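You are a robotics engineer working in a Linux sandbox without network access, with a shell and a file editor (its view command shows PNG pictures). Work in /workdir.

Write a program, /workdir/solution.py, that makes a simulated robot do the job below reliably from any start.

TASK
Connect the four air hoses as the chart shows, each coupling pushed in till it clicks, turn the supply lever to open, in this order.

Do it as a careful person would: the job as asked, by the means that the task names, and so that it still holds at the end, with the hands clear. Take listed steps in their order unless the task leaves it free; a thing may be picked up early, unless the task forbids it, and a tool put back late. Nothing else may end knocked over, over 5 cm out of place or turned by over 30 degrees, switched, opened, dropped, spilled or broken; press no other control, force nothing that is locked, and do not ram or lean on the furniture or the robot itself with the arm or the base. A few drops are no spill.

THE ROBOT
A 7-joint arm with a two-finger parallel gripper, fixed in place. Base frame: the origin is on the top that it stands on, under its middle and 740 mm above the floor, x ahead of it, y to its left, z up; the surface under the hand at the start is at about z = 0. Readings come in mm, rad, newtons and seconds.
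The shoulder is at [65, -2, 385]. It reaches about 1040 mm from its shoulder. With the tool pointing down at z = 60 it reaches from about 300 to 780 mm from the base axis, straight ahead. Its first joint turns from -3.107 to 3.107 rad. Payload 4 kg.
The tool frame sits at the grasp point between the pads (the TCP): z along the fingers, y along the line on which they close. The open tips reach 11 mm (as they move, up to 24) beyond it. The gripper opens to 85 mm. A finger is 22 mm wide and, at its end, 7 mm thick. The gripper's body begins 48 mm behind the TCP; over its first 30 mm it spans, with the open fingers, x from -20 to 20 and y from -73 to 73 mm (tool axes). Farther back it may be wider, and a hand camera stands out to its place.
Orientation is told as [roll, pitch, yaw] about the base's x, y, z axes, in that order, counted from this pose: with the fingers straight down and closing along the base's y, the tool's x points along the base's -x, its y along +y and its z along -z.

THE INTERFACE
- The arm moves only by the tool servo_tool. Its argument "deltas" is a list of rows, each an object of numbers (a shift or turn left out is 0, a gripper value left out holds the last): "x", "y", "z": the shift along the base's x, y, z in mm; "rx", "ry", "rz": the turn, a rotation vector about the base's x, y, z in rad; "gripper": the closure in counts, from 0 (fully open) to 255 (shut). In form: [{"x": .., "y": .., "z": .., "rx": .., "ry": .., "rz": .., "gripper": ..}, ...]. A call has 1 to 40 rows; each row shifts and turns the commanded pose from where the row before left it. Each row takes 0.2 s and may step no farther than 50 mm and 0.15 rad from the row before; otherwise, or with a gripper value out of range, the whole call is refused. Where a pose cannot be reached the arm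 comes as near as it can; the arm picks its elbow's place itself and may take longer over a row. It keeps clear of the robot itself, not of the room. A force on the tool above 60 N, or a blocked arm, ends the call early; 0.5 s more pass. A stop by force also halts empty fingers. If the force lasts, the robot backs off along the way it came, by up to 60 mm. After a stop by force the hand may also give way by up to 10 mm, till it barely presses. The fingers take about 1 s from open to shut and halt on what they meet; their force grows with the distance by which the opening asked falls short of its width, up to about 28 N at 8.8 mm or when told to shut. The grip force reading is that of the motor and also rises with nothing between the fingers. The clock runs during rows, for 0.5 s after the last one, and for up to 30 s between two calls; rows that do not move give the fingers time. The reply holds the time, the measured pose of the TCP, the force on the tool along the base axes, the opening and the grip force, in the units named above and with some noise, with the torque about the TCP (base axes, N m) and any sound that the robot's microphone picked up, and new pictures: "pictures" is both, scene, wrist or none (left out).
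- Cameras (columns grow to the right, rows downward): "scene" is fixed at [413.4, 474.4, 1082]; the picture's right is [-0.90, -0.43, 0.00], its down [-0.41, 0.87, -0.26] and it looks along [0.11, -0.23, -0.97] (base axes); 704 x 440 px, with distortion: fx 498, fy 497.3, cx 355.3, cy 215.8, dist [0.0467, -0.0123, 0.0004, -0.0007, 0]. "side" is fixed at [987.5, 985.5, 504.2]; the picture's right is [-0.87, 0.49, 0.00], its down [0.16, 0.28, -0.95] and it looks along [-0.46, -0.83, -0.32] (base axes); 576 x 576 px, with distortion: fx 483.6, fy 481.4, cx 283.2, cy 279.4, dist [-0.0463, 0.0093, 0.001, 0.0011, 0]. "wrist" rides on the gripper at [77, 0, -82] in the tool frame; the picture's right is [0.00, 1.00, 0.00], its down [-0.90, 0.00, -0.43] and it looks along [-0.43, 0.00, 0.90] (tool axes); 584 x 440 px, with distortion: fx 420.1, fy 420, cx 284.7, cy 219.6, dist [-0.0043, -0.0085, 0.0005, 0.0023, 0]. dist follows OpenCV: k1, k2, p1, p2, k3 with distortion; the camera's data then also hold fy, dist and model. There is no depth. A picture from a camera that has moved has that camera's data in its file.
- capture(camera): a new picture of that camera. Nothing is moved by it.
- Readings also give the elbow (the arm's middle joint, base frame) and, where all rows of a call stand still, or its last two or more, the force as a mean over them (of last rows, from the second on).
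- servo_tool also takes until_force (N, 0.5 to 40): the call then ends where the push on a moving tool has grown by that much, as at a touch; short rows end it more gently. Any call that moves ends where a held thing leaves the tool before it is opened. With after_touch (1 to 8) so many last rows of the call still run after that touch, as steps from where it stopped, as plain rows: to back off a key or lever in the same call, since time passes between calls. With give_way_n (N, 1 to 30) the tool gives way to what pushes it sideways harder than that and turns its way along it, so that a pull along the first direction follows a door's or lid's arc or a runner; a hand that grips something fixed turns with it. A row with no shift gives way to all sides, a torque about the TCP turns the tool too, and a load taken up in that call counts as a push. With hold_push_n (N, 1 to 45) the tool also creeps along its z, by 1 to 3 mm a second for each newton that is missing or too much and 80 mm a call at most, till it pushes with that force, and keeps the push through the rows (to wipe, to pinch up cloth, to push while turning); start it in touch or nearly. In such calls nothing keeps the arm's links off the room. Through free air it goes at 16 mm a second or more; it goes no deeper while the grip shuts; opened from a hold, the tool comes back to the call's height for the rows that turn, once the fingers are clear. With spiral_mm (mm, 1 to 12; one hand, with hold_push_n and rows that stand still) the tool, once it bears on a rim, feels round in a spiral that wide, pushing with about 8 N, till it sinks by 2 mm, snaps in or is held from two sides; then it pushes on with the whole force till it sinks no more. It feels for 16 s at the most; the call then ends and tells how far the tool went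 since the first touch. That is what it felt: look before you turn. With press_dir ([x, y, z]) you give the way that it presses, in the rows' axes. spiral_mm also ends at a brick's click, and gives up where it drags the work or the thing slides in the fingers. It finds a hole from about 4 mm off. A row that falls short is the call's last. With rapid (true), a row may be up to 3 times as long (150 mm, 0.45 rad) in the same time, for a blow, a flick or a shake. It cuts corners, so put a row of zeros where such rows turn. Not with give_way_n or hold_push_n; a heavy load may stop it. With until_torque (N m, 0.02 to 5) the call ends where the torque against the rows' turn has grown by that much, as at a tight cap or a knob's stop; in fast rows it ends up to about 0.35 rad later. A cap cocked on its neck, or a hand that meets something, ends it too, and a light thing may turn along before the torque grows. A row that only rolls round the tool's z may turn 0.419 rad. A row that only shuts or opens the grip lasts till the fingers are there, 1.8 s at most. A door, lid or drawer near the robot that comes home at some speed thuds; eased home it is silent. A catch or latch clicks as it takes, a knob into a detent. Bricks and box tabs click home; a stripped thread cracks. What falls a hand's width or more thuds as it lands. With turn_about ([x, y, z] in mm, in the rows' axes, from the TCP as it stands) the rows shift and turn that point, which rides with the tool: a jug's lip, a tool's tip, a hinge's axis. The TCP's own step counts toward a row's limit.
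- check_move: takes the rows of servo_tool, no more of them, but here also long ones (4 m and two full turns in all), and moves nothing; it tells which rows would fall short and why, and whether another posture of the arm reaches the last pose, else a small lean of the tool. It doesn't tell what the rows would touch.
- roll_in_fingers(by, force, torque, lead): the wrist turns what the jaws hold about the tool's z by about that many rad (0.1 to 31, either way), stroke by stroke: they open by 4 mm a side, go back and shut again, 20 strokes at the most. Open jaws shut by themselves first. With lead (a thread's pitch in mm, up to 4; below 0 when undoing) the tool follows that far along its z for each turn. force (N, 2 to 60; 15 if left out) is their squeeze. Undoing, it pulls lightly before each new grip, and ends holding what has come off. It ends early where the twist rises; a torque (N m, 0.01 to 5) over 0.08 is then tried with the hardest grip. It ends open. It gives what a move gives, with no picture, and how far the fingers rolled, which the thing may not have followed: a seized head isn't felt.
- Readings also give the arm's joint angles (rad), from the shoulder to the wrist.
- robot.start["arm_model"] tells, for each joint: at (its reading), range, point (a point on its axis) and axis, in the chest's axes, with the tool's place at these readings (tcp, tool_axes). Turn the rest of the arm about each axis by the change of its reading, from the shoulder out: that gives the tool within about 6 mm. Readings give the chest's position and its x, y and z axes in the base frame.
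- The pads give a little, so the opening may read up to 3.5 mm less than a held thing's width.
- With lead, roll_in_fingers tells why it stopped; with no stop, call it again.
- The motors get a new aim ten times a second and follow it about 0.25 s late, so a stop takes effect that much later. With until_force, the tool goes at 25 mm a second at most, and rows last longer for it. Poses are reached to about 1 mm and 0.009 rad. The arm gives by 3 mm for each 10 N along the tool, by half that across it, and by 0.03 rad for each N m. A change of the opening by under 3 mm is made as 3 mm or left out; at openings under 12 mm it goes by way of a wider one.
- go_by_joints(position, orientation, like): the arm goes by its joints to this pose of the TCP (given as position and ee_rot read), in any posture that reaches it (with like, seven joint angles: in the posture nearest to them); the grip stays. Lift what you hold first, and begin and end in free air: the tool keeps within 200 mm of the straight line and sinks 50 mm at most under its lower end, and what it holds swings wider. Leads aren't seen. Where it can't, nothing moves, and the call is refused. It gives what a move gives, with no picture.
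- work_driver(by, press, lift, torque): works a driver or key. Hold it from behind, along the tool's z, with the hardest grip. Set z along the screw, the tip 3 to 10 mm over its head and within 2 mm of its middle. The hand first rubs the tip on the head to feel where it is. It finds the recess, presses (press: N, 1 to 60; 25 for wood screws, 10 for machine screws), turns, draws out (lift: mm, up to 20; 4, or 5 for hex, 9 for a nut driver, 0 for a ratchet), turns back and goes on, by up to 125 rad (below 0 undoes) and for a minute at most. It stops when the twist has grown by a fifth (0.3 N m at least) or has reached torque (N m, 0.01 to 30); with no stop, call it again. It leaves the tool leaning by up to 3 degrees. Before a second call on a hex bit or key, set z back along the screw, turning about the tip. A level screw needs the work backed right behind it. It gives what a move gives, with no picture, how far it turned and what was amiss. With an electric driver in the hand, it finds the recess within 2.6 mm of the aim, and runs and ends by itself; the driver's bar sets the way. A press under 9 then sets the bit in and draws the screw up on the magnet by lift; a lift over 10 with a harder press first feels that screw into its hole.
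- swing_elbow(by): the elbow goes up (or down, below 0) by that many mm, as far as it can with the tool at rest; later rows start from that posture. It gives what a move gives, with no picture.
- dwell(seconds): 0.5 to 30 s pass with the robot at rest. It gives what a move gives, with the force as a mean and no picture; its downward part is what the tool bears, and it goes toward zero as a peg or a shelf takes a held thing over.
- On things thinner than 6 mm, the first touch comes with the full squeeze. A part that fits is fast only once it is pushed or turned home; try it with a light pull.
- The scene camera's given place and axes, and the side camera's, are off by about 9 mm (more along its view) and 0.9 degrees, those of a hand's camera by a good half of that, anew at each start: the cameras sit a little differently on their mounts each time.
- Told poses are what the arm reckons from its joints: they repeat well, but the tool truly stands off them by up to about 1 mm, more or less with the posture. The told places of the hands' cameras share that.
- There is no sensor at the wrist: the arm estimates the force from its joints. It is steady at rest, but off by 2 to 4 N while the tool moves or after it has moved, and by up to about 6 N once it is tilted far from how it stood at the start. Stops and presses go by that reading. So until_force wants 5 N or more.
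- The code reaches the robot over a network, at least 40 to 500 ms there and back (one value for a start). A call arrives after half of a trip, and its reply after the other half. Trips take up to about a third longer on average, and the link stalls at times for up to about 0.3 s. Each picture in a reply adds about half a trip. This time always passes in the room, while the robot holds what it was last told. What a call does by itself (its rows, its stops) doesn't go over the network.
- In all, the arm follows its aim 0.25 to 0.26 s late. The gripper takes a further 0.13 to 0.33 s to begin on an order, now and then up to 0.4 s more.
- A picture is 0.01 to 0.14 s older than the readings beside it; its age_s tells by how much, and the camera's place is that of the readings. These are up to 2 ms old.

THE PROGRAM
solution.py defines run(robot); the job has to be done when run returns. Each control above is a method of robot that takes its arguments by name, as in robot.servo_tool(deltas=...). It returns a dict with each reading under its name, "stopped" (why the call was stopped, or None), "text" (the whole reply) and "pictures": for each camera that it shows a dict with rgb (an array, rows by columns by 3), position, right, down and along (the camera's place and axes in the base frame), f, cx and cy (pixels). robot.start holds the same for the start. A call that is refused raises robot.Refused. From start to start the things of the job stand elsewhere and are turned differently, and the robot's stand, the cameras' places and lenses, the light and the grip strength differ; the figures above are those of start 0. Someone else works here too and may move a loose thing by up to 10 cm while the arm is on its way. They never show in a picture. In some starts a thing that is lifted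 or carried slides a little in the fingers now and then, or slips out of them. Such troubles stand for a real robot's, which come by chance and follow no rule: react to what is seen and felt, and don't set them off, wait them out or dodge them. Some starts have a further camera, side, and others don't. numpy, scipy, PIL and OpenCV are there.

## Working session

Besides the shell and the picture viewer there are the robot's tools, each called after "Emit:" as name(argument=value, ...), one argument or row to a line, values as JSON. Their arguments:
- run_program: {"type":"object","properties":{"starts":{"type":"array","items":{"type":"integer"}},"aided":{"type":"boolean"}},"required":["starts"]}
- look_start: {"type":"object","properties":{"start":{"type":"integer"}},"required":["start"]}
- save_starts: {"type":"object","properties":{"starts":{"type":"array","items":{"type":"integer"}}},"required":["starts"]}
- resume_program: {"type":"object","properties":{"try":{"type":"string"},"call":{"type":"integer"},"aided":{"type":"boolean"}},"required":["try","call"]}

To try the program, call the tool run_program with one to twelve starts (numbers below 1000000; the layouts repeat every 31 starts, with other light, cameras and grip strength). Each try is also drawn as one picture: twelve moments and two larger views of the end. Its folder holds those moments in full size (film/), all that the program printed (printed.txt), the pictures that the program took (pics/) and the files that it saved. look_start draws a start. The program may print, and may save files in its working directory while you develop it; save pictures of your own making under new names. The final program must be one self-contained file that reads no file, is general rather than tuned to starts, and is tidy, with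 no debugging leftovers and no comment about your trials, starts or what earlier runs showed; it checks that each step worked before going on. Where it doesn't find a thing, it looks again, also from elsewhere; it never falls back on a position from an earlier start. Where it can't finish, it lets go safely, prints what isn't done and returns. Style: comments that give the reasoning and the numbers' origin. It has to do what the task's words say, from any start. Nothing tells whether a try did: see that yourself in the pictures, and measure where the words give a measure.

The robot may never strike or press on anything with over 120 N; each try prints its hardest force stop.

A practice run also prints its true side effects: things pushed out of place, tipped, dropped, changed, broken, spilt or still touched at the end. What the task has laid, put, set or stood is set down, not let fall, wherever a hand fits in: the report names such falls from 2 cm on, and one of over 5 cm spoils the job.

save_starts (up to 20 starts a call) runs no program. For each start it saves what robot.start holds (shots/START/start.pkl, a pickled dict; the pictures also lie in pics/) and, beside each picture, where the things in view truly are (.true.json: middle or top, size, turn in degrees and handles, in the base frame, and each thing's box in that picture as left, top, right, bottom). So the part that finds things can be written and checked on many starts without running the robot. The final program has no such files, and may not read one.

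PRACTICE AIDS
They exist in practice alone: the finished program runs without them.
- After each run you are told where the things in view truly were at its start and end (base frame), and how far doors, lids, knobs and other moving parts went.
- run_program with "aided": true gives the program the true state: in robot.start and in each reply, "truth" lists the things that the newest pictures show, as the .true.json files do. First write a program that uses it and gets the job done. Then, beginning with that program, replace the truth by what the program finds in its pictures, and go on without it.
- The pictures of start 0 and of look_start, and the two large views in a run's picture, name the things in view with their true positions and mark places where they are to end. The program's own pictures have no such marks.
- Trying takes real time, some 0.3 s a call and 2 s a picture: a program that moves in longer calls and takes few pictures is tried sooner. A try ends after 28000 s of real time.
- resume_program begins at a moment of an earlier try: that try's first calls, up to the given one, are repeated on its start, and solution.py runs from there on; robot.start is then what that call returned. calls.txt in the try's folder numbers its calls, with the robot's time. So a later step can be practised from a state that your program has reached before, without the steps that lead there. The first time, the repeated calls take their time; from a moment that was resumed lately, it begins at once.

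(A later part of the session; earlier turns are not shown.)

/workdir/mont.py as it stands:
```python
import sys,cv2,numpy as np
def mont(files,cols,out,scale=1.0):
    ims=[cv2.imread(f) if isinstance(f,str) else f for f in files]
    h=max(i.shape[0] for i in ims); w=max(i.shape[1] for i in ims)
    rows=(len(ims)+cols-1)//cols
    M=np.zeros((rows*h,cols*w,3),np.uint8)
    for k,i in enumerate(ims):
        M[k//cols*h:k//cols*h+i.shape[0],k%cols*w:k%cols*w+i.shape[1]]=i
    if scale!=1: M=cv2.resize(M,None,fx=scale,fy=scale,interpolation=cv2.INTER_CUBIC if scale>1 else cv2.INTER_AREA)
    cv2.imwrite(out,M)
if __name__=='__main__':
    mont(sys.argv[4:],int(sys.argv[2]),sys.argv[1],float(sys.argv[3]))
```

View /workdir/v/a.png

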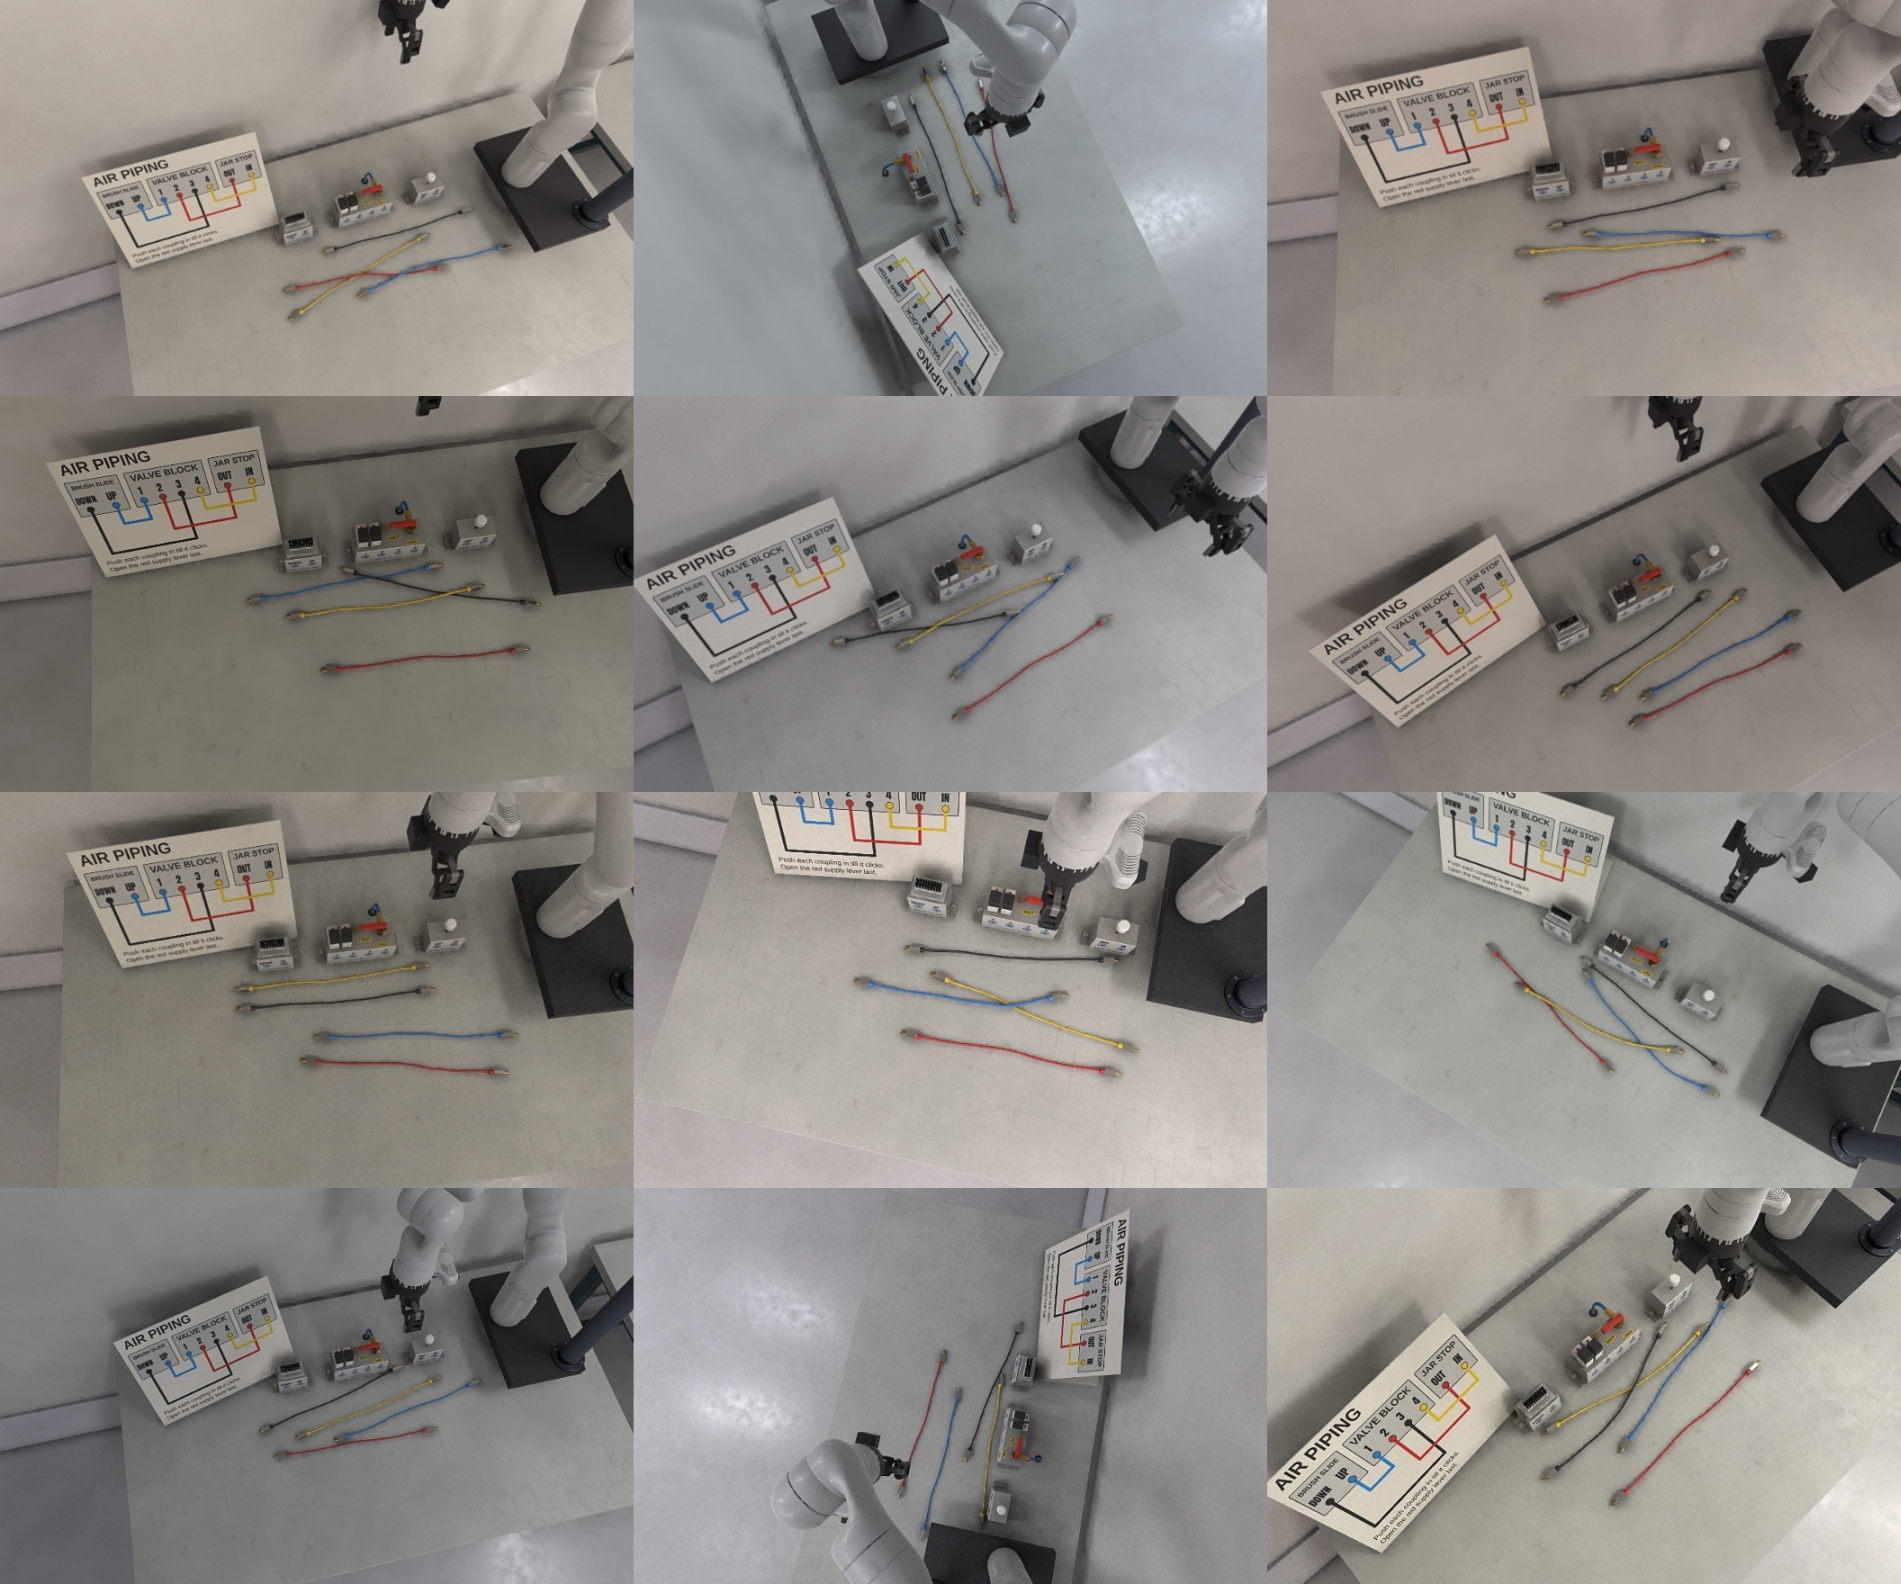

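View /workdir/v/b.png

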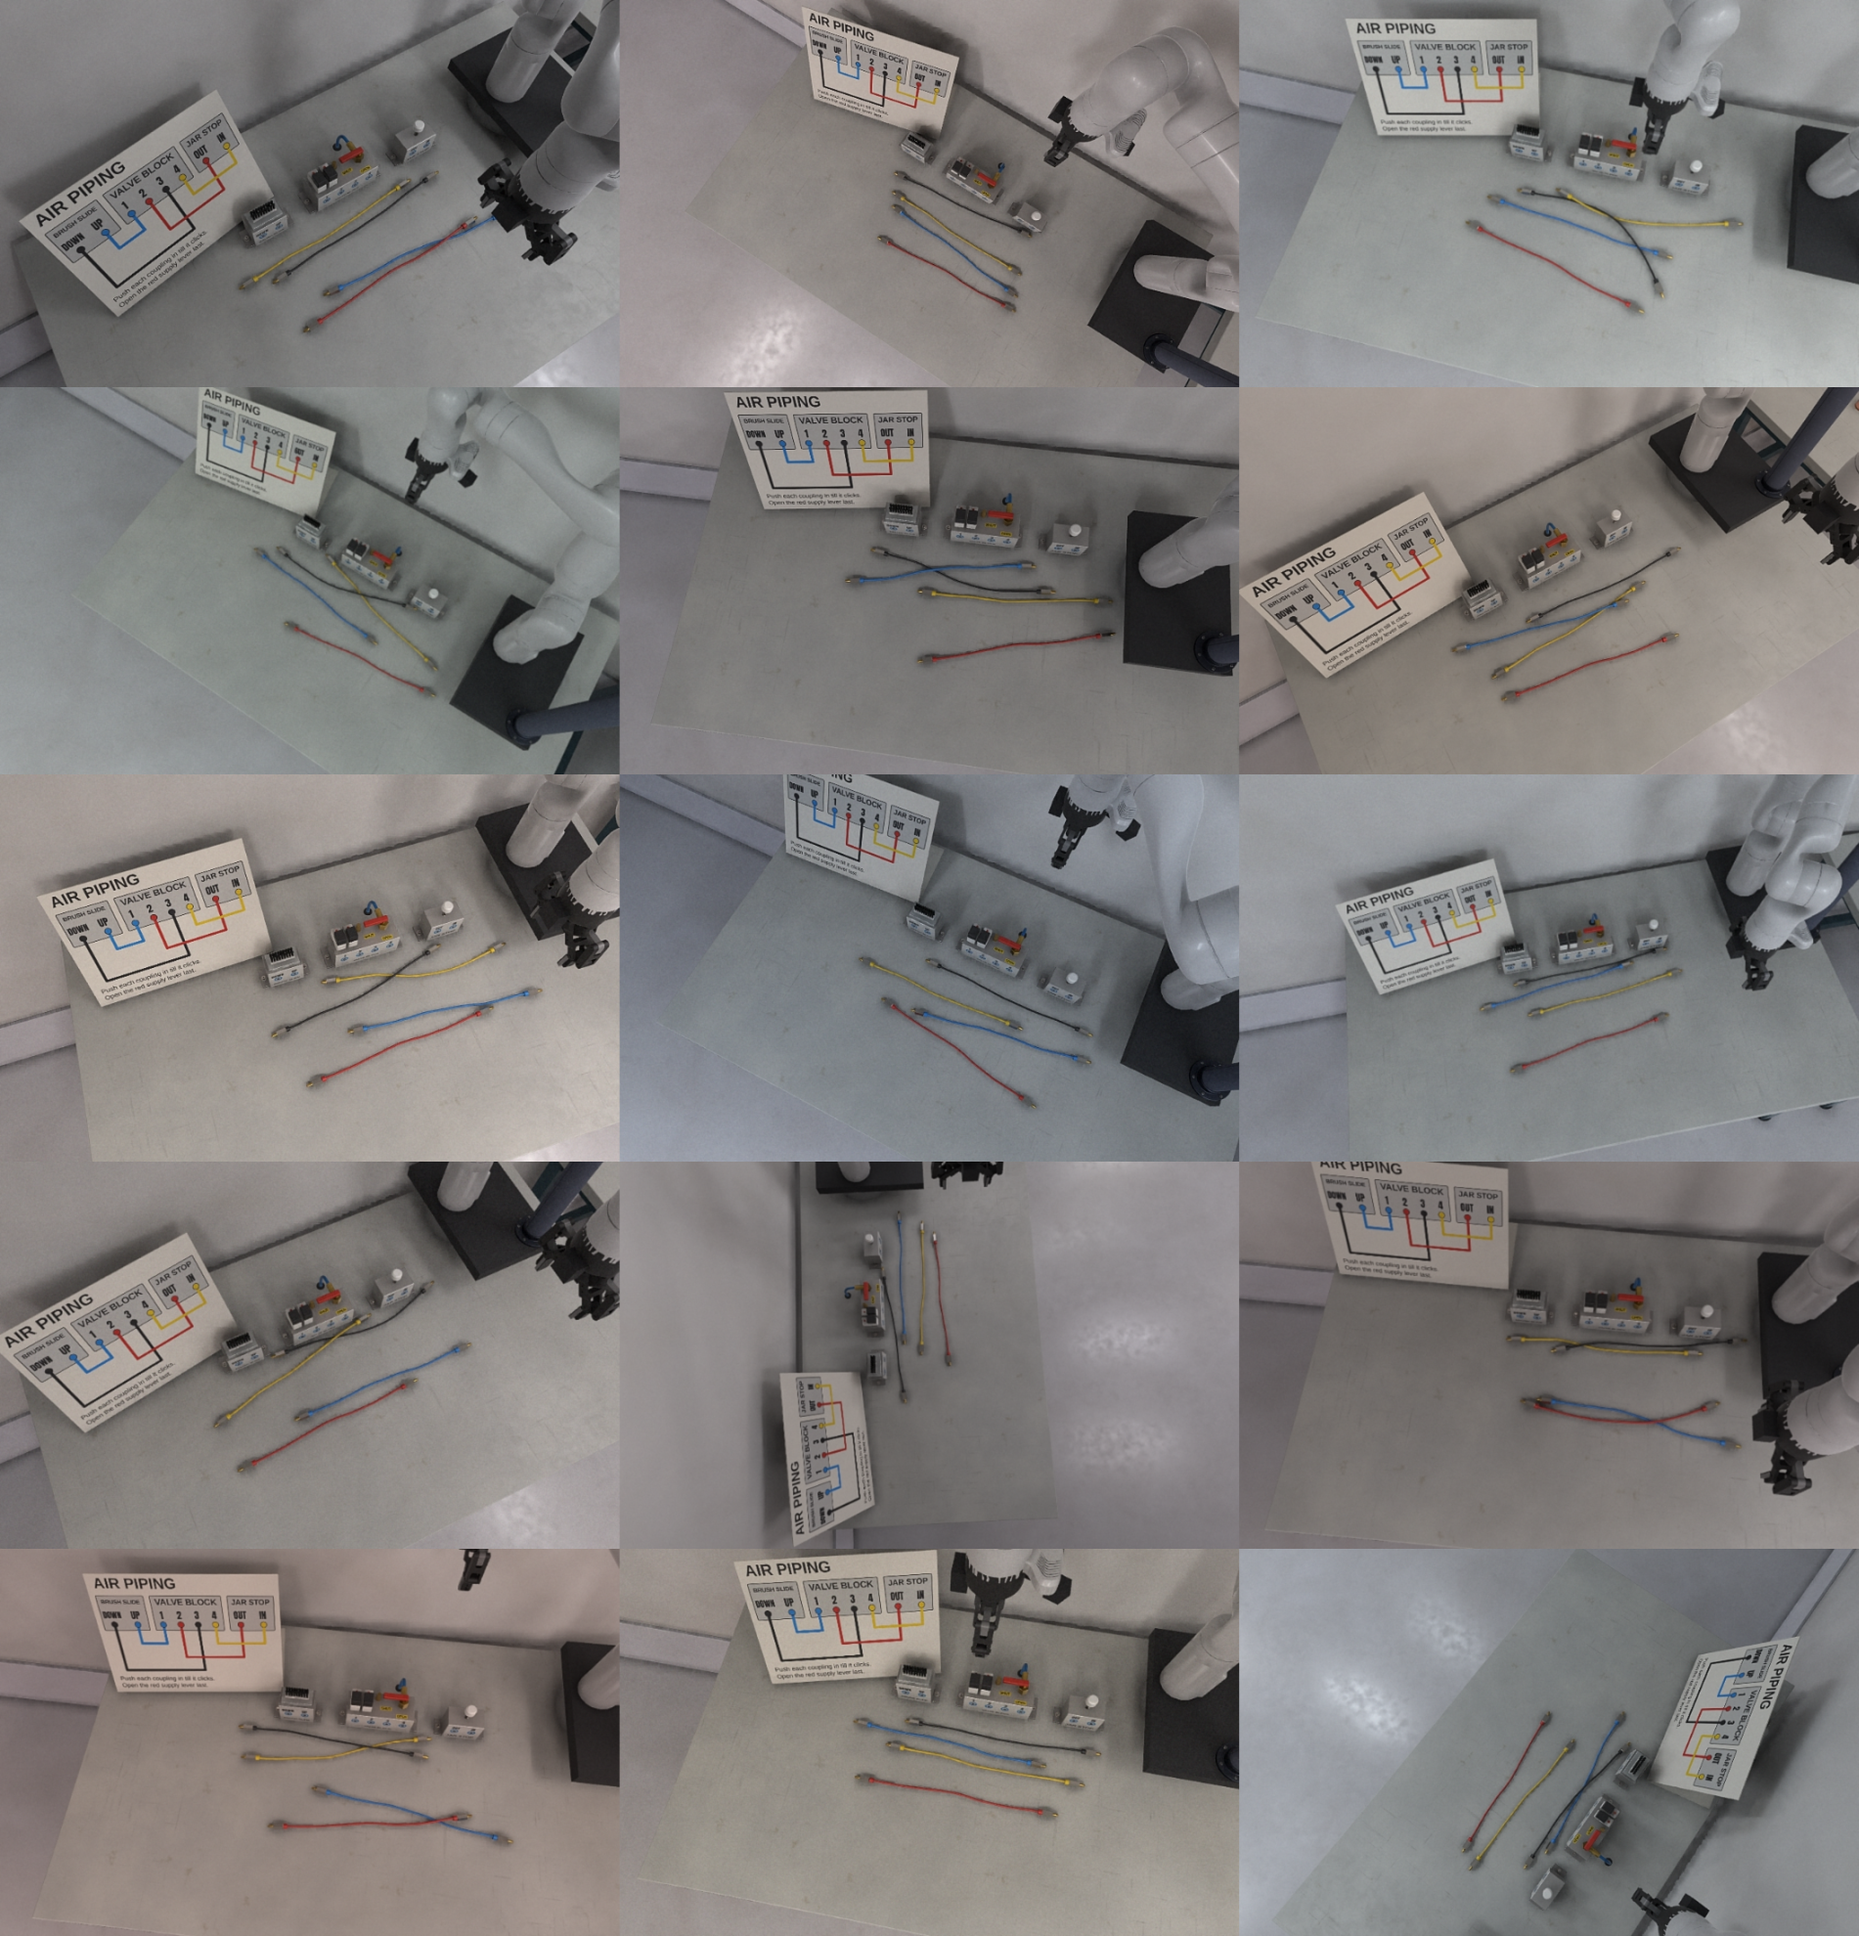

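```bash
cd /workdir; mkdir -p dev; cat > dev/base.py <<'E'
import numpy as np, cv2, pickle, time
from scipy.spatial.transform import Rotation as Rot
R0=np.diag([-1.,1,-1])
def rotz(a): return Rot.from_rotvec([0,0,a]).as_matrix()
def roty(a): return Rot.from_rotvec([0,a,0]).as_matrix()
def rotx(a): return Rot.from_rotvec([a,0,0]).as_matrix()
def toolR(rep): return Rot.from_euler('xyz',rep['ee_rot']).as_matrix()@R0
def down(camdir,tilt=0.):
    # camdir: heading of the camera's side (deg); tilt>0: fingers lean away from the camera's side
    return rotz(np.radians(camdir)+np.pi)@R0@roty(-np.radians(tilt))
class A:
    def __init__(s,robot):
        s.r=robot; s.rep=robot.start; s.log=[]; s.sync()
    def sync(s):
        s.p=np.array(s.rep['position'],float); s.R=toolR(s.rep)
    def call(s,rows,show=False,**k):
        s.rep=s.r.servo_tool(deltas=rows,**k)
        if show or s.rep['stopped']: print(s.rep['text'].split('\nelbow')[0].replace('\n',' | '), '||', s.rep['text'].split('chest axes')[-1].split('\n',1)[1:], s.rep['stopped'])
        return s.rep
    def move(s,p=None,R=None,g=None,step=45,astep=0.14,still=0,**k):
        p=s.p if p is None else np.array(p,float); R=s.R if R is None else R
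        d=p-s.p; w=Rot.from_matrix(R@s.R.T).as_rotvec()
        n=int(max(1,np.ceil(np.linalg.norm(d)/step),np.ceil(np.linalg.norm(w)/astep)))
        rows=[dict(zip(['x','y','z','rx','ry','rz'],map(float,np.r_[d,w]/n))) for i in range(n)]
        if g is not None: rows[0]['gripper']=g
        rows+=[{'x':0.} for _ in range(still)]
        for i in range(0,len(rows),40):
            s.call(rows[i:i+40],**k)
            if s.rep['stopped']: s.sync(); return s.rep
        s.p=p; s.R=R
        return s.rep
    def grip(s,g,**k): return s.call([{'gripper':g}],**k)
    def err(s):
        return np.round(np.array(s.rep['position'])-s.p,1), np.round(Rot.from_matrix(toolR(s.rep)@s.R.T).as_rotvec(),3)
    def shot(s,cam='wrist',tag=''):
        r=s.r.capture(camera=cam)
        s.log.append(dict(tag=tag,cam=cam,rep=r,last={k:v for k,v in s.rep.items() if k!='pictures'}))
        return r
    def save(s): pickle.dump(s.log,open('log.pkl','wb'))
def truth(rep,name):
    t=rep['truth']
    if isinstance(t,dict): t=t['things']
    return [x for x in t if x['name']==name]
E
cat > dev/e1.py <<'E'
def run(robot):
    a=A(robot)
    print(robot.start.keys()); print(robot.start['truth'])
    L=np.array(truth(robot.start,'supply lever')[0]['pivot']); L[2]=0
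    t=time.time()
    a.move(L+[30,200,300],down(90,0),show=True); print(a.err())
    r=a.shot(); print(r.keys(), r['text'])
    for dx in (30,-130,220):
        a.move(L+[dx,110,130],down(90,30),show=True); print(a.err())
        a.shot()
    a.move(L+[30,110,130],down(90,30))
    a.move(L+[30,70,85],down(90,30),show=True); print(a.err()); a.shot()
    a.move(L+[30,110,200],down(90,0)); a.move(L+[20,-10,170],down(90,0)); a.shot()
    a.move(L+[380,150,280],down(90,30),show=True); a.shot()
    a.move([672,237,200],down(0,0),show=True); a.shot()
    a.move([672,237,40],down(0,0),show=True); a.shot()
    for g in (100,150,180,200,255):
        a.grip(g,show=True); a.shot()
    a.save()
    print(time.time()-t)
E
cat dev/base.py dev/e1.py > solution.py
```

```text
(no output)
```

Emit:
run_program(
  starts=[0],
  aided=true,
)

```text
start 0: the program ran to its end; ended at 37 s after 30 calls; force stops 0; side effects: hose blue is still touched; hose black is still touched; hose yellow is still touched; picture: runs/003_start0/film.png
truly, at the start (base frame, mm): blue air hose middle [549.0, 205.0, 3.0]; blue hose coupling middle [761.0, 194.0, 7.0], turned -93.0 degrees; blue hose coupling middle [337.0, 220.0, 7.0], turned -93.0 degrees; black air hose middle [428.0, 171.0, 3.0]; black hose coupling middle [640.0, 169.0, 7.0], turned -90.0 degrees; black hose coupling middle [215.0, 168.0, 7.0], turned -90.0 degrees; red air hose middle [511.0, 327.0, 3.0]; red hose coupling middle [724.0, 328.0, 7.0], turned -90.0 degrees; red hose coupling middle [299.0, 330.0, 7.0], turned -90.0 degrees; yellow air hose middle [459.0, 245.0, 3.0]; yellow hose coupling middle [672.0, 237.0, 7.0], turned -92.0 degrees; yellow hose coupling middle [247.0, 250.0,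 7.0], turned -92.0 degrees; supply lever middle [421.0, 70.0, 108.0], turned to 0.0 degrees (shut 0.0, open 90.0)
truly, at the end (base frame, mm): blue air hose middle [549.0, 211.0, 3.0]; blue hose coupling middle [761.0, 194.0, 7.0], turned -98.0 degrees; blue hose coupling middle [337.0, 220.0, 7.0], turned -93.0 degrees; black air hose middle [431.0, 188.0, 4.0]; black hose coupling middle [641.0, 212.0, 15.0], turned -85.0 degrees; black hose coupling middle [219.0, 176.0, 7.0], turned 92.0 degrees; red air hose middle [511.0, 327.0, 3.0]; red hose coupling middle [724.0, 328.0, 7.0], turned -90.0 degrees; red hose coupling middle [299.0, 330.0, 7.0], turned -90.0 degrees; yellow air hose middle [464.0, 233.0, 3.0]; yellow hose coupling middle [675.0, 216.0, 7.0], turned -84.0 degrees; yellow hose coupling middle [253.0, 250.0, 7.0], turned -94.0 degrees; supply lever middle [421.0, 70.0, 108.0], turned to 0.0 degrees (shut 0.0, open 90.0); piping chart middle [827.0, -14.0, 133.0], turned -165.0 degrees
truly, parts that move: supply lever turns from 0 (shut) to 90 (open) degrees: 0 at the start, 0 to 0 on the way, 0 at the end
54, -0.16] | gripper_width: 85.1 | finger_force: 0.1 | joint angles: [0.977, 0.977, 0.485, 1.777, 0.024, 0.771, 0.925] || [] None
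(array([ 0.8, -0.4,  0. ]), array([ 0.002,  0.002, -0.003]))
time_s: 21.1 | position: [708.2, 186.6, 256.4] | ee_rot: [0.002, -0.417, -1.567] | wrist_force: [2.1, 2.1, 0.5] | wrist_torque: [-0.17, 0.43, -0.07] | gripper_width: 85.1 | finger_force: 0.1 | joint angles: [0.463, 1.33, 0.562, 0.054, -0.152, 1.92, 1.251] || [] None
time_s: 24.5 | position: [599.8, 204.4, 177.2] | ee_rot: [0.002, 0.106, 3.142] | wrist_force: [2.3, 0.9, 2.3] | wrist_torque: [0.12, 0.55, 0.21] | gripper_width: 85.1 | finger_force: 0.0 | joint angles: [0.787, 0.89, 0.745, 1.466, -0.667, 0.939, 0.113] || [] None
time_s: 27.0 | position: [599.8, 203.8, 17.8] | ee_rot: [0.005, 0.106, -3.138] | wrist_force: [2.9, 1.1, 0.8] | wrist_torque: [-0.06, 0.66, 0.0] | gripper_width: 85.1 | finger_force: 0.1 | joint angles: [0.703, 1.143, 0.578, 1.485, -0.831, 0.656, 0.229] || [] None
time_s: 29.0 | position: [600.8, 207.4, 21.9] | ee_rot: [-0.005, 0.108, -3.138] | wrist_force: [1.6, 2.6, 6.8] | mean force: [2.03, 1.97, 4.0] | wrist_torque: [0.31, 0.53, -0.05] | gripper_width: 53.1 | finger_force: 2.7 | joint angles: [0.702, 1.134, 0.572, 1.485, -0.834, 0.66, 0.232] || [] None
time_s: 30.5 | position: [601.6, 209.5, 24.4] | ee_rot: [-0.009, 0.106, -3.134] | wrist_force: [0.4, 4.9, 9.3] | mean force: [0.85, 4.18, 8.33] | wrist_torque: [0.25, 0.36, -0.22] | gripper_width: 36.3 | finger_force: 3.2 | joint angles: [0.703, 1.131, 0.574, 1.478, -0.831, 0.668, 0.229] || [] None
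time_s: 32.0 | position: [601.6, 209.6, 25.1] | ee_rot: [-0.011, 0.106, -3.142] | wrist_force: [1.3, 6.1, 9.7] | mean force: [0.96, 5.72, 9.61] | wrist_torque: [0.05, 0.47, -0.24] | gripper_width: 26.5 | finger_force: 3.3 | joint angles: [0.703, 1.131, 0.576, 1.48, -0.833, 0.67, 0.225] || [] None
time_s: 33.5 | position: [601.8, 210.1, 25.4] | ee_rot: [-0.012, 0.107, -3.138] | wrist_force: [1.1, 6.3, 9.5] | mean force: [1.13, 6.35, 9.66] | wrist_torque: [0.01, 0.44, -0.17] | gripper_width: 19.6 | finger_force: 2.4 | joint angles: [0.702, 1.129, 0.574, 1.478, -0.833, 0.67, 0.227] || [] None
time_s: 36.9 | position: [601.9, 209.8, 25.9] | ee_rot: [-0.003, 0.11, -3.135] | wrist_force: [1.7, 6.0, 11.7] | mean force: [0.72, 6.44, 10.6] | wrist_torque: [0.01, 0.48, -0.11] | gripper_width: 7.6 | finger_force: 27.7 | joint angles: [0.709, 1.129, 0.579, 1.48, -0.827, 0.667, 0.223] || [] None
47.752174854278564
```

```bash
cd /workdir; ls runs/003_start0 runs/003_start0/pics; cut -c1-330 runs/003_start0/printed.txt | head -30; cat runs/003_start0/calls.txt | head -5; python3 mont.py v/a.png 3 1 $(ls runs/003_start0/pics/*wrist.png | head -14 | sed -n '2,9p;14p')
```

```text
runs/003_start0:
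calls.txt
film
film.png
log.pkl
pics
printed.txt
solution.py

runs/003_start0/pics:
000_scene.json
000_scene.png
000_side.json
000_side.png
000_wrist.json
000_wrist.png
002_wrist.json
002_wrist.png
005_wrist.json
005_wrist.png
007_wrist.json
007_wrist.png
010_wrist.json
010_wrist.png
013_wrist.json
013_wrist.png
017_wrist.json
017_wrist.png
020_wrist.json
020_wrist.png
022_wrist.json
022_wrist.png
025_wrist.json
025_wrist.png
027_wrist.json
027_wrist.png
029_wrist.json
029_wrist.png
032_wrist.json
032_wrist.png
034_wrist.json
034_wrist.png
036_wrist.json
036_wrist.png
dict_keys(['stopped', 'text', 'time_s', 'position', 'ee_rot', 'wrist_force', 'wrist_torque', 'gripper_width', 'finger_force', 'joint angles', 'elbow', 'chest position', 'chest axes', 'truth', 'pictures', 'arm_model'])
[{'name': 'blue air hose', 'centre': [549.0, 205.0, 3.0], 'corners': [[741.0, 196.0, 6.0], [357.0, 219.0, 6.0], [357.0, 219.0, 6.0], [741.0, 196.0, 6.0]], 'top_z': 6.0}, {'name': 'blue hose coupling', 'centre': [761.0, 194.0, 7.0], 'size': [15.0, 13.0, 45.0], 'yaw': -93.0, 'tilt': 90, 'foot_top_z': [-3.0, 16.0]}, {'name': 'blue 
time_s: 3.0 | position: [430.5, 269.6, 299.3] | ee_rot: [-0.002, 0.002, -1.569] | wrist_force: [0.1, 0.5, 1.7] | wrist_torque: [-0.04, 0.25, 0.19] | gripper_width: 85.1 | finger_force: 0.1 | joint angles: [0.866, 0.463, 0.353, 1.641, -0.18, 1.072, 1.114] || [] None
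(array([ 0.5, -0.4, -0.7]), array([0.002, 0.002, 0.002]))
dict_keys(['stopped', 'text', 'taken', 'truth', 'pictures']) taken
time_s: 5.0 | position: [430.5, 178.8, 129.3] | ee_rot: [-0.002, -0.524, -1.572] | wrist_force: [2.6, 1.8, 2.1] | wrist_torque: [-0.07, 0.46, -0.12] | gripper_width: 85.1 | finger_force: 0.1 | joint angles: [1.03, 0.913, 0.489, 1.684, 0.033, 0.942, 0.895] || [] None
(array([ 0.5, -1.2, -0.7]), array([-0.   ,  0.002, -0.002]))
time_s: 6.8 | position: [269.2, 179.0, 130.2] | ee_rot: [0.004, -0.52, -1.571] | wrist_force: [3.5, -0.1, -0.6] | wrist_torque: [0.16, 0.68, 0.09] | gripper_width: 85.1 | finger_force: 0.0 | joint angles: [1.332, 0.784, 0.463, 2.059, -0.017, 0.782, 0.663] || [] None
(array([-0.8, -1. ,  0.2]), array([ 0.004, -0.003,  0.002]))
time_s: 10.1 | position: [619.9, 180.6, 130.2] | ee_rot: [-0.002, -0.52, -1.573] | wrist_force: [1.9, 2.4, -0.2] | wrist_torque: [-0.19, 0.18, 0.18] | gripper_width: 85.1 | finger_force: 0.1 | joint angles: [0.719, 1.168, 0.468, 0.981, 0.033, 1.29, 1.087] || [] None
(array([-0.1,  0.6,  0.2]), array([ 0.004,  0.002, -0.003]))
time_s: 14.0 | position: [430.8, 139.6, 85.0] | ee_rot: [-0.002, -0.522, -1.573] | wrist_force: [2.6, -0.1, 2.1] | wrist_torque: [0.42, 0.54, -0.16] | gripper_width: 85.1 | finger_force: 0.1 | joint angles: [0.977, 0.977, 0.485, 1.777, 0.024, 0.771, 0.925] || [] None
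(array([ 0.8, -0.4,  0. ]), array([ 0.002,  0.002, -0.003]))
time_s: 21.1 | position: [708.2, 186.6, 256.4] | ee_rot: [0.002, -0.417, -1.567] | wrist_force: [2.1, 2.1, 0.5] | wrist_torque: [-0.17, 0.43, -0.07] | gripper_width: 85.1 | finger_force: 0.1 | joint angles: [0.463, 1.33, 0.562, 0.054, -0.152, 1.92, 1.251] || [] None
time_s: 24.5 | position: [599.8, 204.4, 177.2] | ee_rot: [0.002, 0.106, 3.142] | wrist_force: [2.3, 0.9, 2.3] | wrist_torque: [0.12, 0.55, 0.21] | gripper_width: 85.1 | finger_force: 0.0 | joint angles: [0.787, 0.89, 0.745, 1.466, -0.667, 0.939, 0.113] || [] None
time_s: 27.0 | position: [599.8, 203.8, 17.8] | ee_rot: [0.005, 0.106, -3.138] | wrist_force: [2.9, 1.1, 0.8] | wrist_torque: [-0.06, 0.66, 0.0] | gripper_width: 85.1 | finger_force: 0.1 | joint angles: [0.703, 1.143, 0.578, 1.485, -0.831, 0.656, 0.229] || [] None
time_s: 29.0 | position: [600.8, 207.4, 21.9] | ee_rot: [-0.005, 0.108, -3.138] | wrist_force: [1.6, 2.6, 6.8] | mean force: [2.03, 1.97, 4.0] | wrist_torque: [0.31, 0.53, -0.05] | gripper_width: 53.1 | finger_force: 2.7 | joint angles: [0.702, 1.134, 0.572, 1.485, -0.834, 0.66, 0.232] || [] None
time_s: 30.5 | position: [601.6, 209.5, 24.4] | ee_rot: [-0.009, 0.106, -3.134] | wrist_force: [0.4, 4.9, 9.3] | mean force: [0.85, 4.18, 8.33] | wrist_torque: [0.25, 0.36, -0.22] | gripper_width: 36.3 | finger_force: 3.2 | joint angles: [0.703, 1.131, 0.574, 1.478, -0.831, 0.668, 0.229] || [] None
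time_s: 32.0 | position: [601.6, 209.6, 25.1] | ee_rot: [-0.011, 0.106, -3.142] | wrist_force: [1.3, 6.1, 9.7] | mean force: [0.96, 5.72, 9.61] | wrist_torque: [0.05, 0.47, -0.24] | gripper_width: 26.5 | finger_force: 3.3 | joint angles: [0.703, 1.131, 0.576, 1.48, -0.833, 0.67, 0.225] || [] None
time_s: 33.5 | position: [601.8, 210.1, 25.4] | ee_rot: [-0.012, 0.107, -3.138] | wrist_force: [1.1, 6.3, 9.5] | mean force: [1.13, 6.35, 9.66] | wrist_torque: [0.01, 0.44, -0.17] | gripper_width: 19.6 | finger_force: 2.4 | joint angles: [0.702, 1.129, 0.574, 1.478, -0.833, 0.67, 0.227] || [] None
time_s: 36.9 | position: [601.9, 209.8, 25.9] | ee_rot: [-0.003, 0.11, -3.135] | wrist_force: [1.7, 6.0, 11.7] | mean force: [0.72, 6.44, 10.6] | wrist_torque: [0.01, 0.48, -0.11] | gripper_width: 7.6 | finger_force: 27.7 | joint angles: [0.709, 1.129, 0.579, 1.48, -0.827, 0.667, 0.223] || [] None
47.752174854278564
1 3.0 s servo_tool
2 3.2 s capture
3 5.0 s servo_tool
4 5.2 s capture
5 6.8 s servo_tool
```

View /workdir/v/a.png

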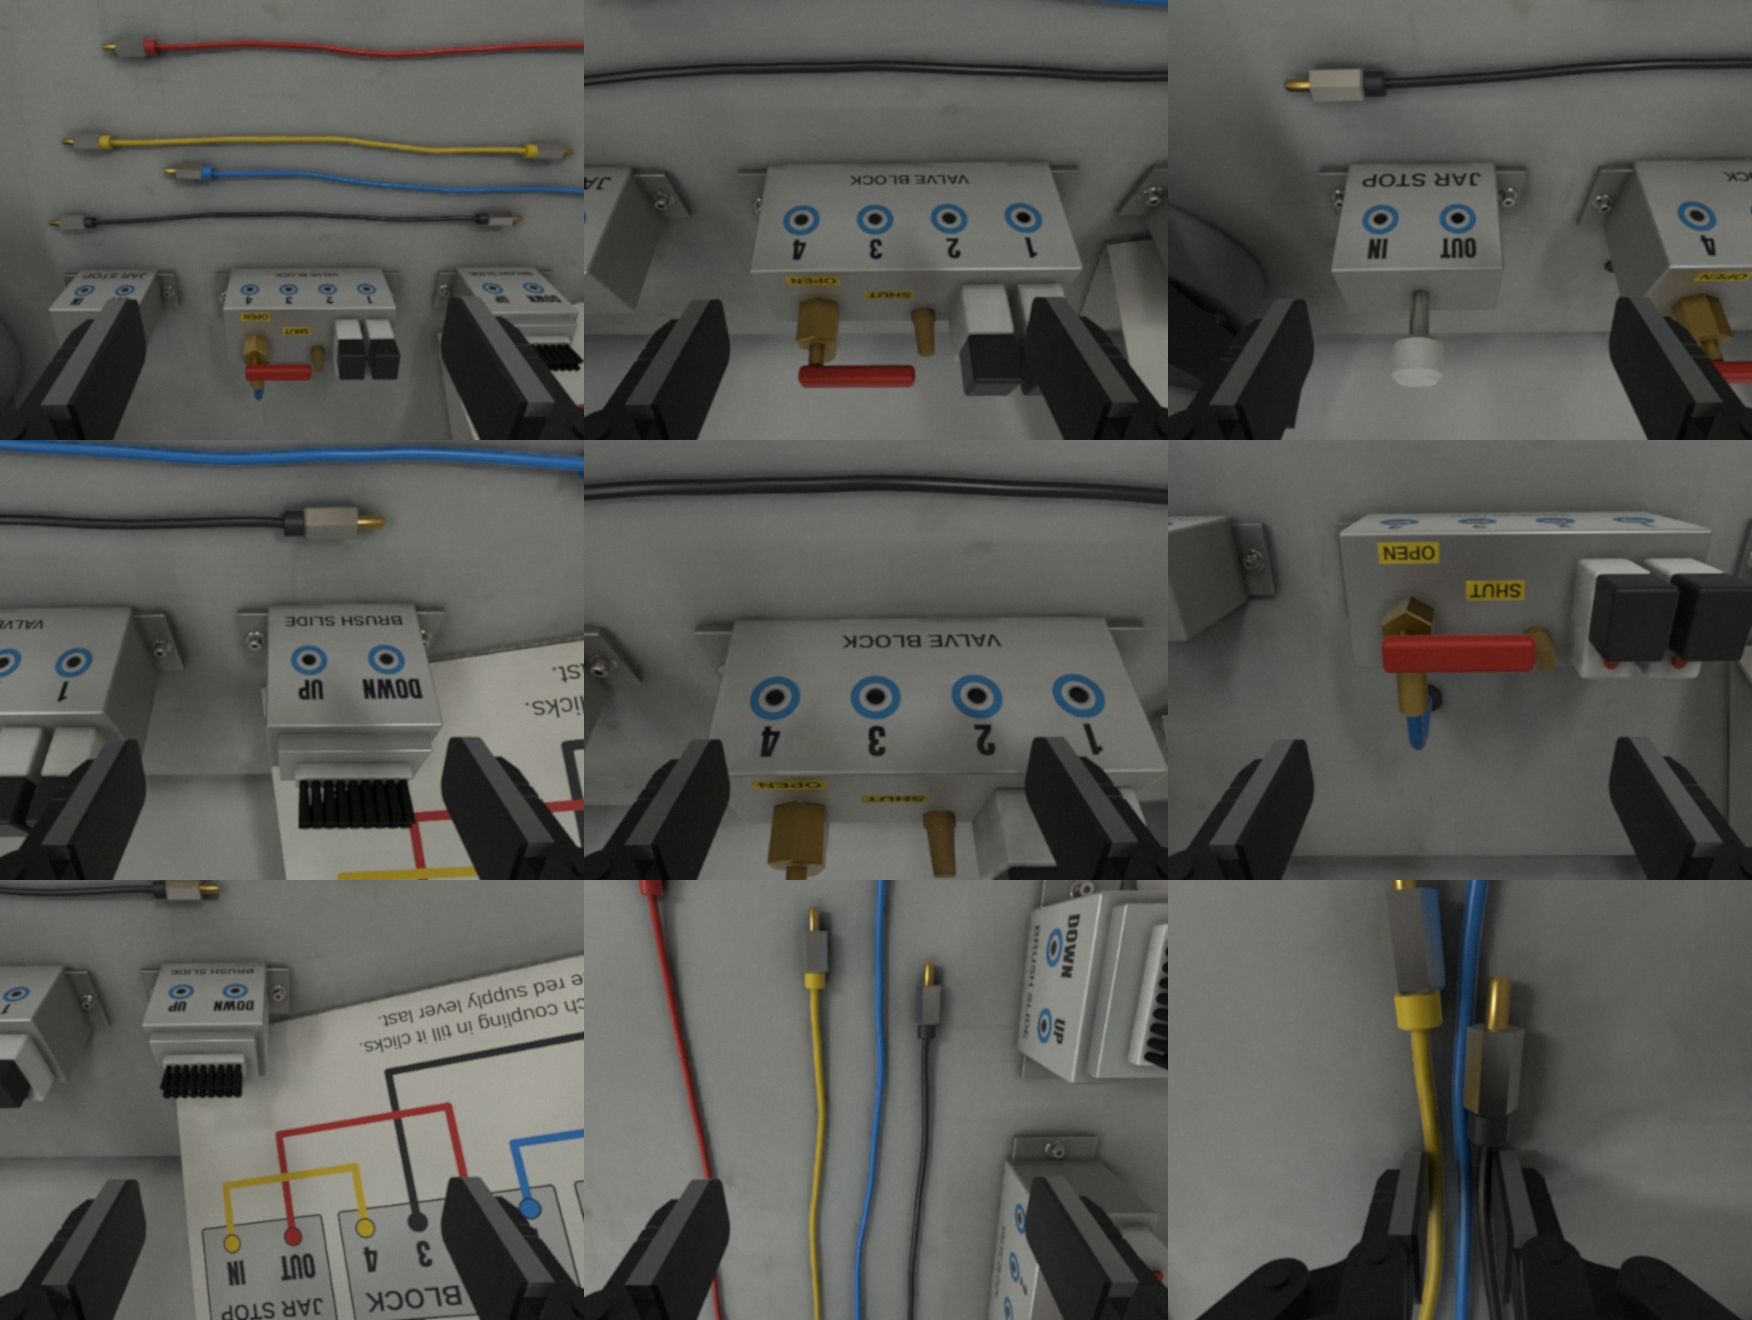

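```bash
cd /workdir; cat >> dev/base.py <<'E'
class Cam:
    def __init__(s,d):
        s.p=np.array(d['position'],float); R=np.array([d['right'],d['down'],d['along']],float)
        u,_,vt=np.linalg.svd(R); s.R=u@vt
        s.K=np.array([[d['f'],0,d['cx']],[0,d.get('fy',d['f']),d['cy']],[0,0,1.]]); s.D=np.array(d.get('dist',[0]*5),float); s.rgb=d.get('rgb')
    def proj(s,P):
        P=np.atleast_2d(P).astype(float); c=(P-s.p)@s.R.T
        return cv2.projectPoints(c,np.zeros(3),np.zeros(3),s.K,s.D)[0][:,0]
    def ray(s,uv):
        n=cv2.undistortPoints(np.atleast_2d(uv).astype(float)[:,None],s.K,s.D)[:,0]
        d=np.c_[n,np.ones(len(n))]@s.R
        return d/np.linalg.norm(d,axis=1)[:,None]
    def plane(s,uv,v,ax=2):
        d=s.ray(uv); return s.p+d*((v-s.p[ax])/d[:,ax])[:,None]
def tri(rays):
    A=0;b=0
    for p,d in rays:
        M=np.eye(3)-np.outer(d,d); A=A+M; b=b+M@p
    return np.linalg.solve(A,b)
E
cat > dev/t1.py <<'E'
from base import *
log=pickle.load(open('../runs/003_start0/log.pkl','rb'))
C=[Cam(l['rep']['pictures']['wrist']) for l in log]
obs=[]
for k in range(8):
    c=C[k]; im=c.rgb.astype(float)
    m=((im[...,2]-im[...,0])>25).astype(np.uint8)
    cs,h=cv2.findContours(m,cv2.RETR_CCOMP,cv2.CHAIN_APPROX_NONE)
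    for i,cc in enumerate(cs):
        if h[0][i][2]>=0 and 20<len(cc)<200:
            e=cv2.fitEllipse(cc); P=c.plane(e[0],100,1)[0]; obs.append((P,c.p,c.ray(e[0])[0],k,e))
obs.sort(key=lambda o:o[0][0])
g=[[obs[0]]]
for o in obs[1:]:
    if o[0][0]-g[-1][-1][0][0]<10: g[-1].append(o)
    else: g.append([o])
for q in g:
    print([(o[3],np.round(o[0][[0,2]],1).tolist()) for o in q], np.round(tri([(o[1],o[2]) for o in q]),1) if len(q)>1 else '')
for l,c in zip(log[:8],C):
    R=toolR(l['last']); print(np.round((c.p-l['last']['position'])@R,1), np.round(c.R@R,4).tolist())
# rectified front faces
out=[]
for k in (2,1,3):
    c=C[k]; x0=c.p[0]
    X,Z=np.meshgrid(np.arange(x0+80,x0-80,-0.25),np.arange(90,-10,-0.25))
    uv=c.proj(np.c_[X.ravel(),np.full(X.size,100.),Z.ravel()]).reshape(*X.shape,2).astype(np.float32)
    im=cv2.remap(c.rgb,uv[...,0],uv[...,1],cv2.INTER_CUBIC)[...,::-1].copy()
    for x in range(int(x0-70)//10*10,int(x0+80),10):
        u=int((x0+80-x)*4); cv2.line(im,(u,380),(u,400),(0,255,0)); 
        if x%20==0: cv2.putText(im,str(x),(u-12,378),0,.4,(0,255,0))
    for z in range(0,90,10): cv2.line(im,(0,(90-z)*4),(30,(90-z)*4),(0,255,0)); cv2.putText(im,str(z),(32,(90-z)*4+4),0,.4,(0,255,0))
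    out.append(im)
cv2.imwrite('../v/a.png',np.hstack(out))
print([t for t in log[6]['rep']['truth'] if 'chart' in t['name']])
E
cd dev; python3 t1.py
```

```text
[(2, [229.8, 33.2])] 
[(2, [271.8, 32.6])] 
[(4, [392.1, 33.9]), (1, [392.9, 33.1]), (0, [394.4, 25.9]), (2, [402.1, 31.0])] [395.  109.5  39. ]
[(4, [432.5, 33.5]), (1, [432.8, 32.7])] [432.6 107.   37.5]
[(1, [472.9, 32.2]), (4, [473.3, 33.0]), (0, [473.4, 24.3])] [471.  109.5  38.5]
[(6, [499.8, 29.0]), (3, [503.3, 34.0]), (1, [513.1, 31.7]), (0, [513.1, 23.9]), (4, [514.1, 32.7])] [508.8 109.3  39.1]
[(7, [626.0, 16.7]), (6, [627.4, 26.7]), (3, [632.0, 32.4])] [630.7 109.4  39.3]
[(6, [669.2, 26.2]), (7, [669.7, 15.5]), (3, [674.2, 32.0])] [670.6 109.8  39.3]
[ 77.8  -0.7 -81.8] [[0.0009, 1.0, -0.0016], [-0.9027, 0.0001, -0.4303], [-0.4303, 0.0019, 0.9027]]
[ 77.4  -0.4 -82.5] [[-0.0009, 1.0, 0.0004], [-0.9035, -0.0006, -0.4286], [-0.4286, -0.0007, 0.9035]]
[ 77.6   0.6 -82.4] [[-0.0009, 1.0, 0.0043], [-0.9024, 0.0011, -0.4309], [-0.4309, -0.0043, 0.9024]]
[ 77.5  -0.7 -81.8] [[0.0004, 1.0, -0.0008], [-0.9024, 0.0, -0.4309], [-0.4309, 0.0009, 0.9024]]
[ 77.4  -0.7 -81.5] [[0.0003, 1.0, -0.0001], [-0.9032, 0.0002, -0.4291], [-0.4291, 0.0002, 0.9032]]
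[ 78.   -0.1 -81.4] [[-0.0015, 1.0, 0.0008], [-0.9024, -0.001, -0.431], [-0.431, -0.0014, 0.9024]]
[ 77.7  -0.5 -83.5] [[-0.0043, 1.0, 0.0013], [-0.9025, -0.0033, -0.4306], [-0.4306, -0.003, 0.9025]]
[ 76.6  -0.7 -81.8] [[0.0001, 1.0, -0.0024], [-0.9029, -0.001, -0.4299], [-0.4299, 0.0023, 0.9029]]
[{'name': 'piping chart', 'centre': [827.0, -14.0, 133.0], 'size': [420.0, 193.0, 265.0], 'yaw': -165.0, 'tilt': 0, 'foot_top_z': [0.0, 265.0]}]
```

View /workdir/v/a.png

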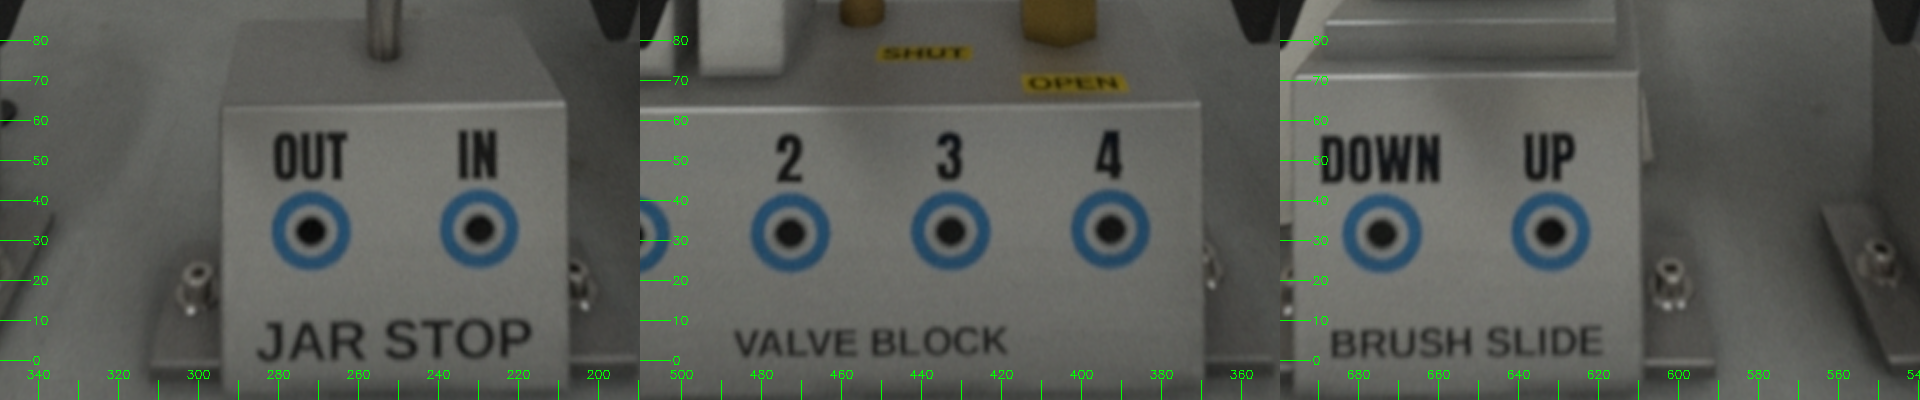

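```bash
cd /workdir; python3 - <<'E'
s=open('dev/base.py').read()
s=s.replace("""print(s.rep['text'].split('\\nelbow')[0].replace('\\n',' | '), '||', s.rep['text'].split('chest axes')[-1].split('\\n',1)[1:], s.rep['stopped'])""","brief(s.rep)")
s+='''
def brief(r):
    skip={'text','truth','pictures','elbow','chest position','chest axes','time_s','position','ee_rot','wrist_force','wrist_torque','gripper_width','finger_force','joint angles','stopped'}
    print(r['time_s'],r['position'],r['ee_rot'],'F',r['wrist_force'],'T',r['wrist_torque'],'w',r['gripper_width'],r['finger_force'],r['stopped'] or '',{k:v for k,v in r.items() if k not in skip} or '')
'''
open('dev/base.py','w').write(s)
E
cat > dev/e2.py <<'E'
def run(robot):
    a=A(robot)
    def tr(r,n='black hose coupling'): print('   ',[(t['centre'],t['yaw'],t['tilt'],t['size']) for t in truth(r,n)])
    a.move([640,169,120],down(0,0),g=160,show=True)
    for i in range(3): a.call([{'x':0.}],show=True)
    a.move([639,169,26],show=True,still=2); a.shot()
    a.grip(255,show=True); tr(a.shot())
    a.move([639,169,60],show=True,still=2); tr(a.shot())
    a.move([670,160,59.5],down(-90,0),show=True,step=25,still=2); tr(a.shot()); tr(a.shot('scene')); a.shot('side')
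    a.move([670,138,59.5],show=True,still=2); tr(a.shot())
    for i in range(12):
        a.move(a.p+[0,-1.5,0],show=True,still=2)
        if a.rep['wrist_force'][1]>30: break
    tr(a.shot())
    for i in range(3):
        a.move(a.p+[0,1.5,0],show=True,still=2)
    a.grip(170,show=True); tr(a.shot())
    a.move(a.p+[0,0,80],show=True); tr(a.shot());  tr(a.shot('scene')); a.shot('side')
    a.save()
E
cat dev/base.py dev/e2.py > solution.py
```

```text
(no output)
```

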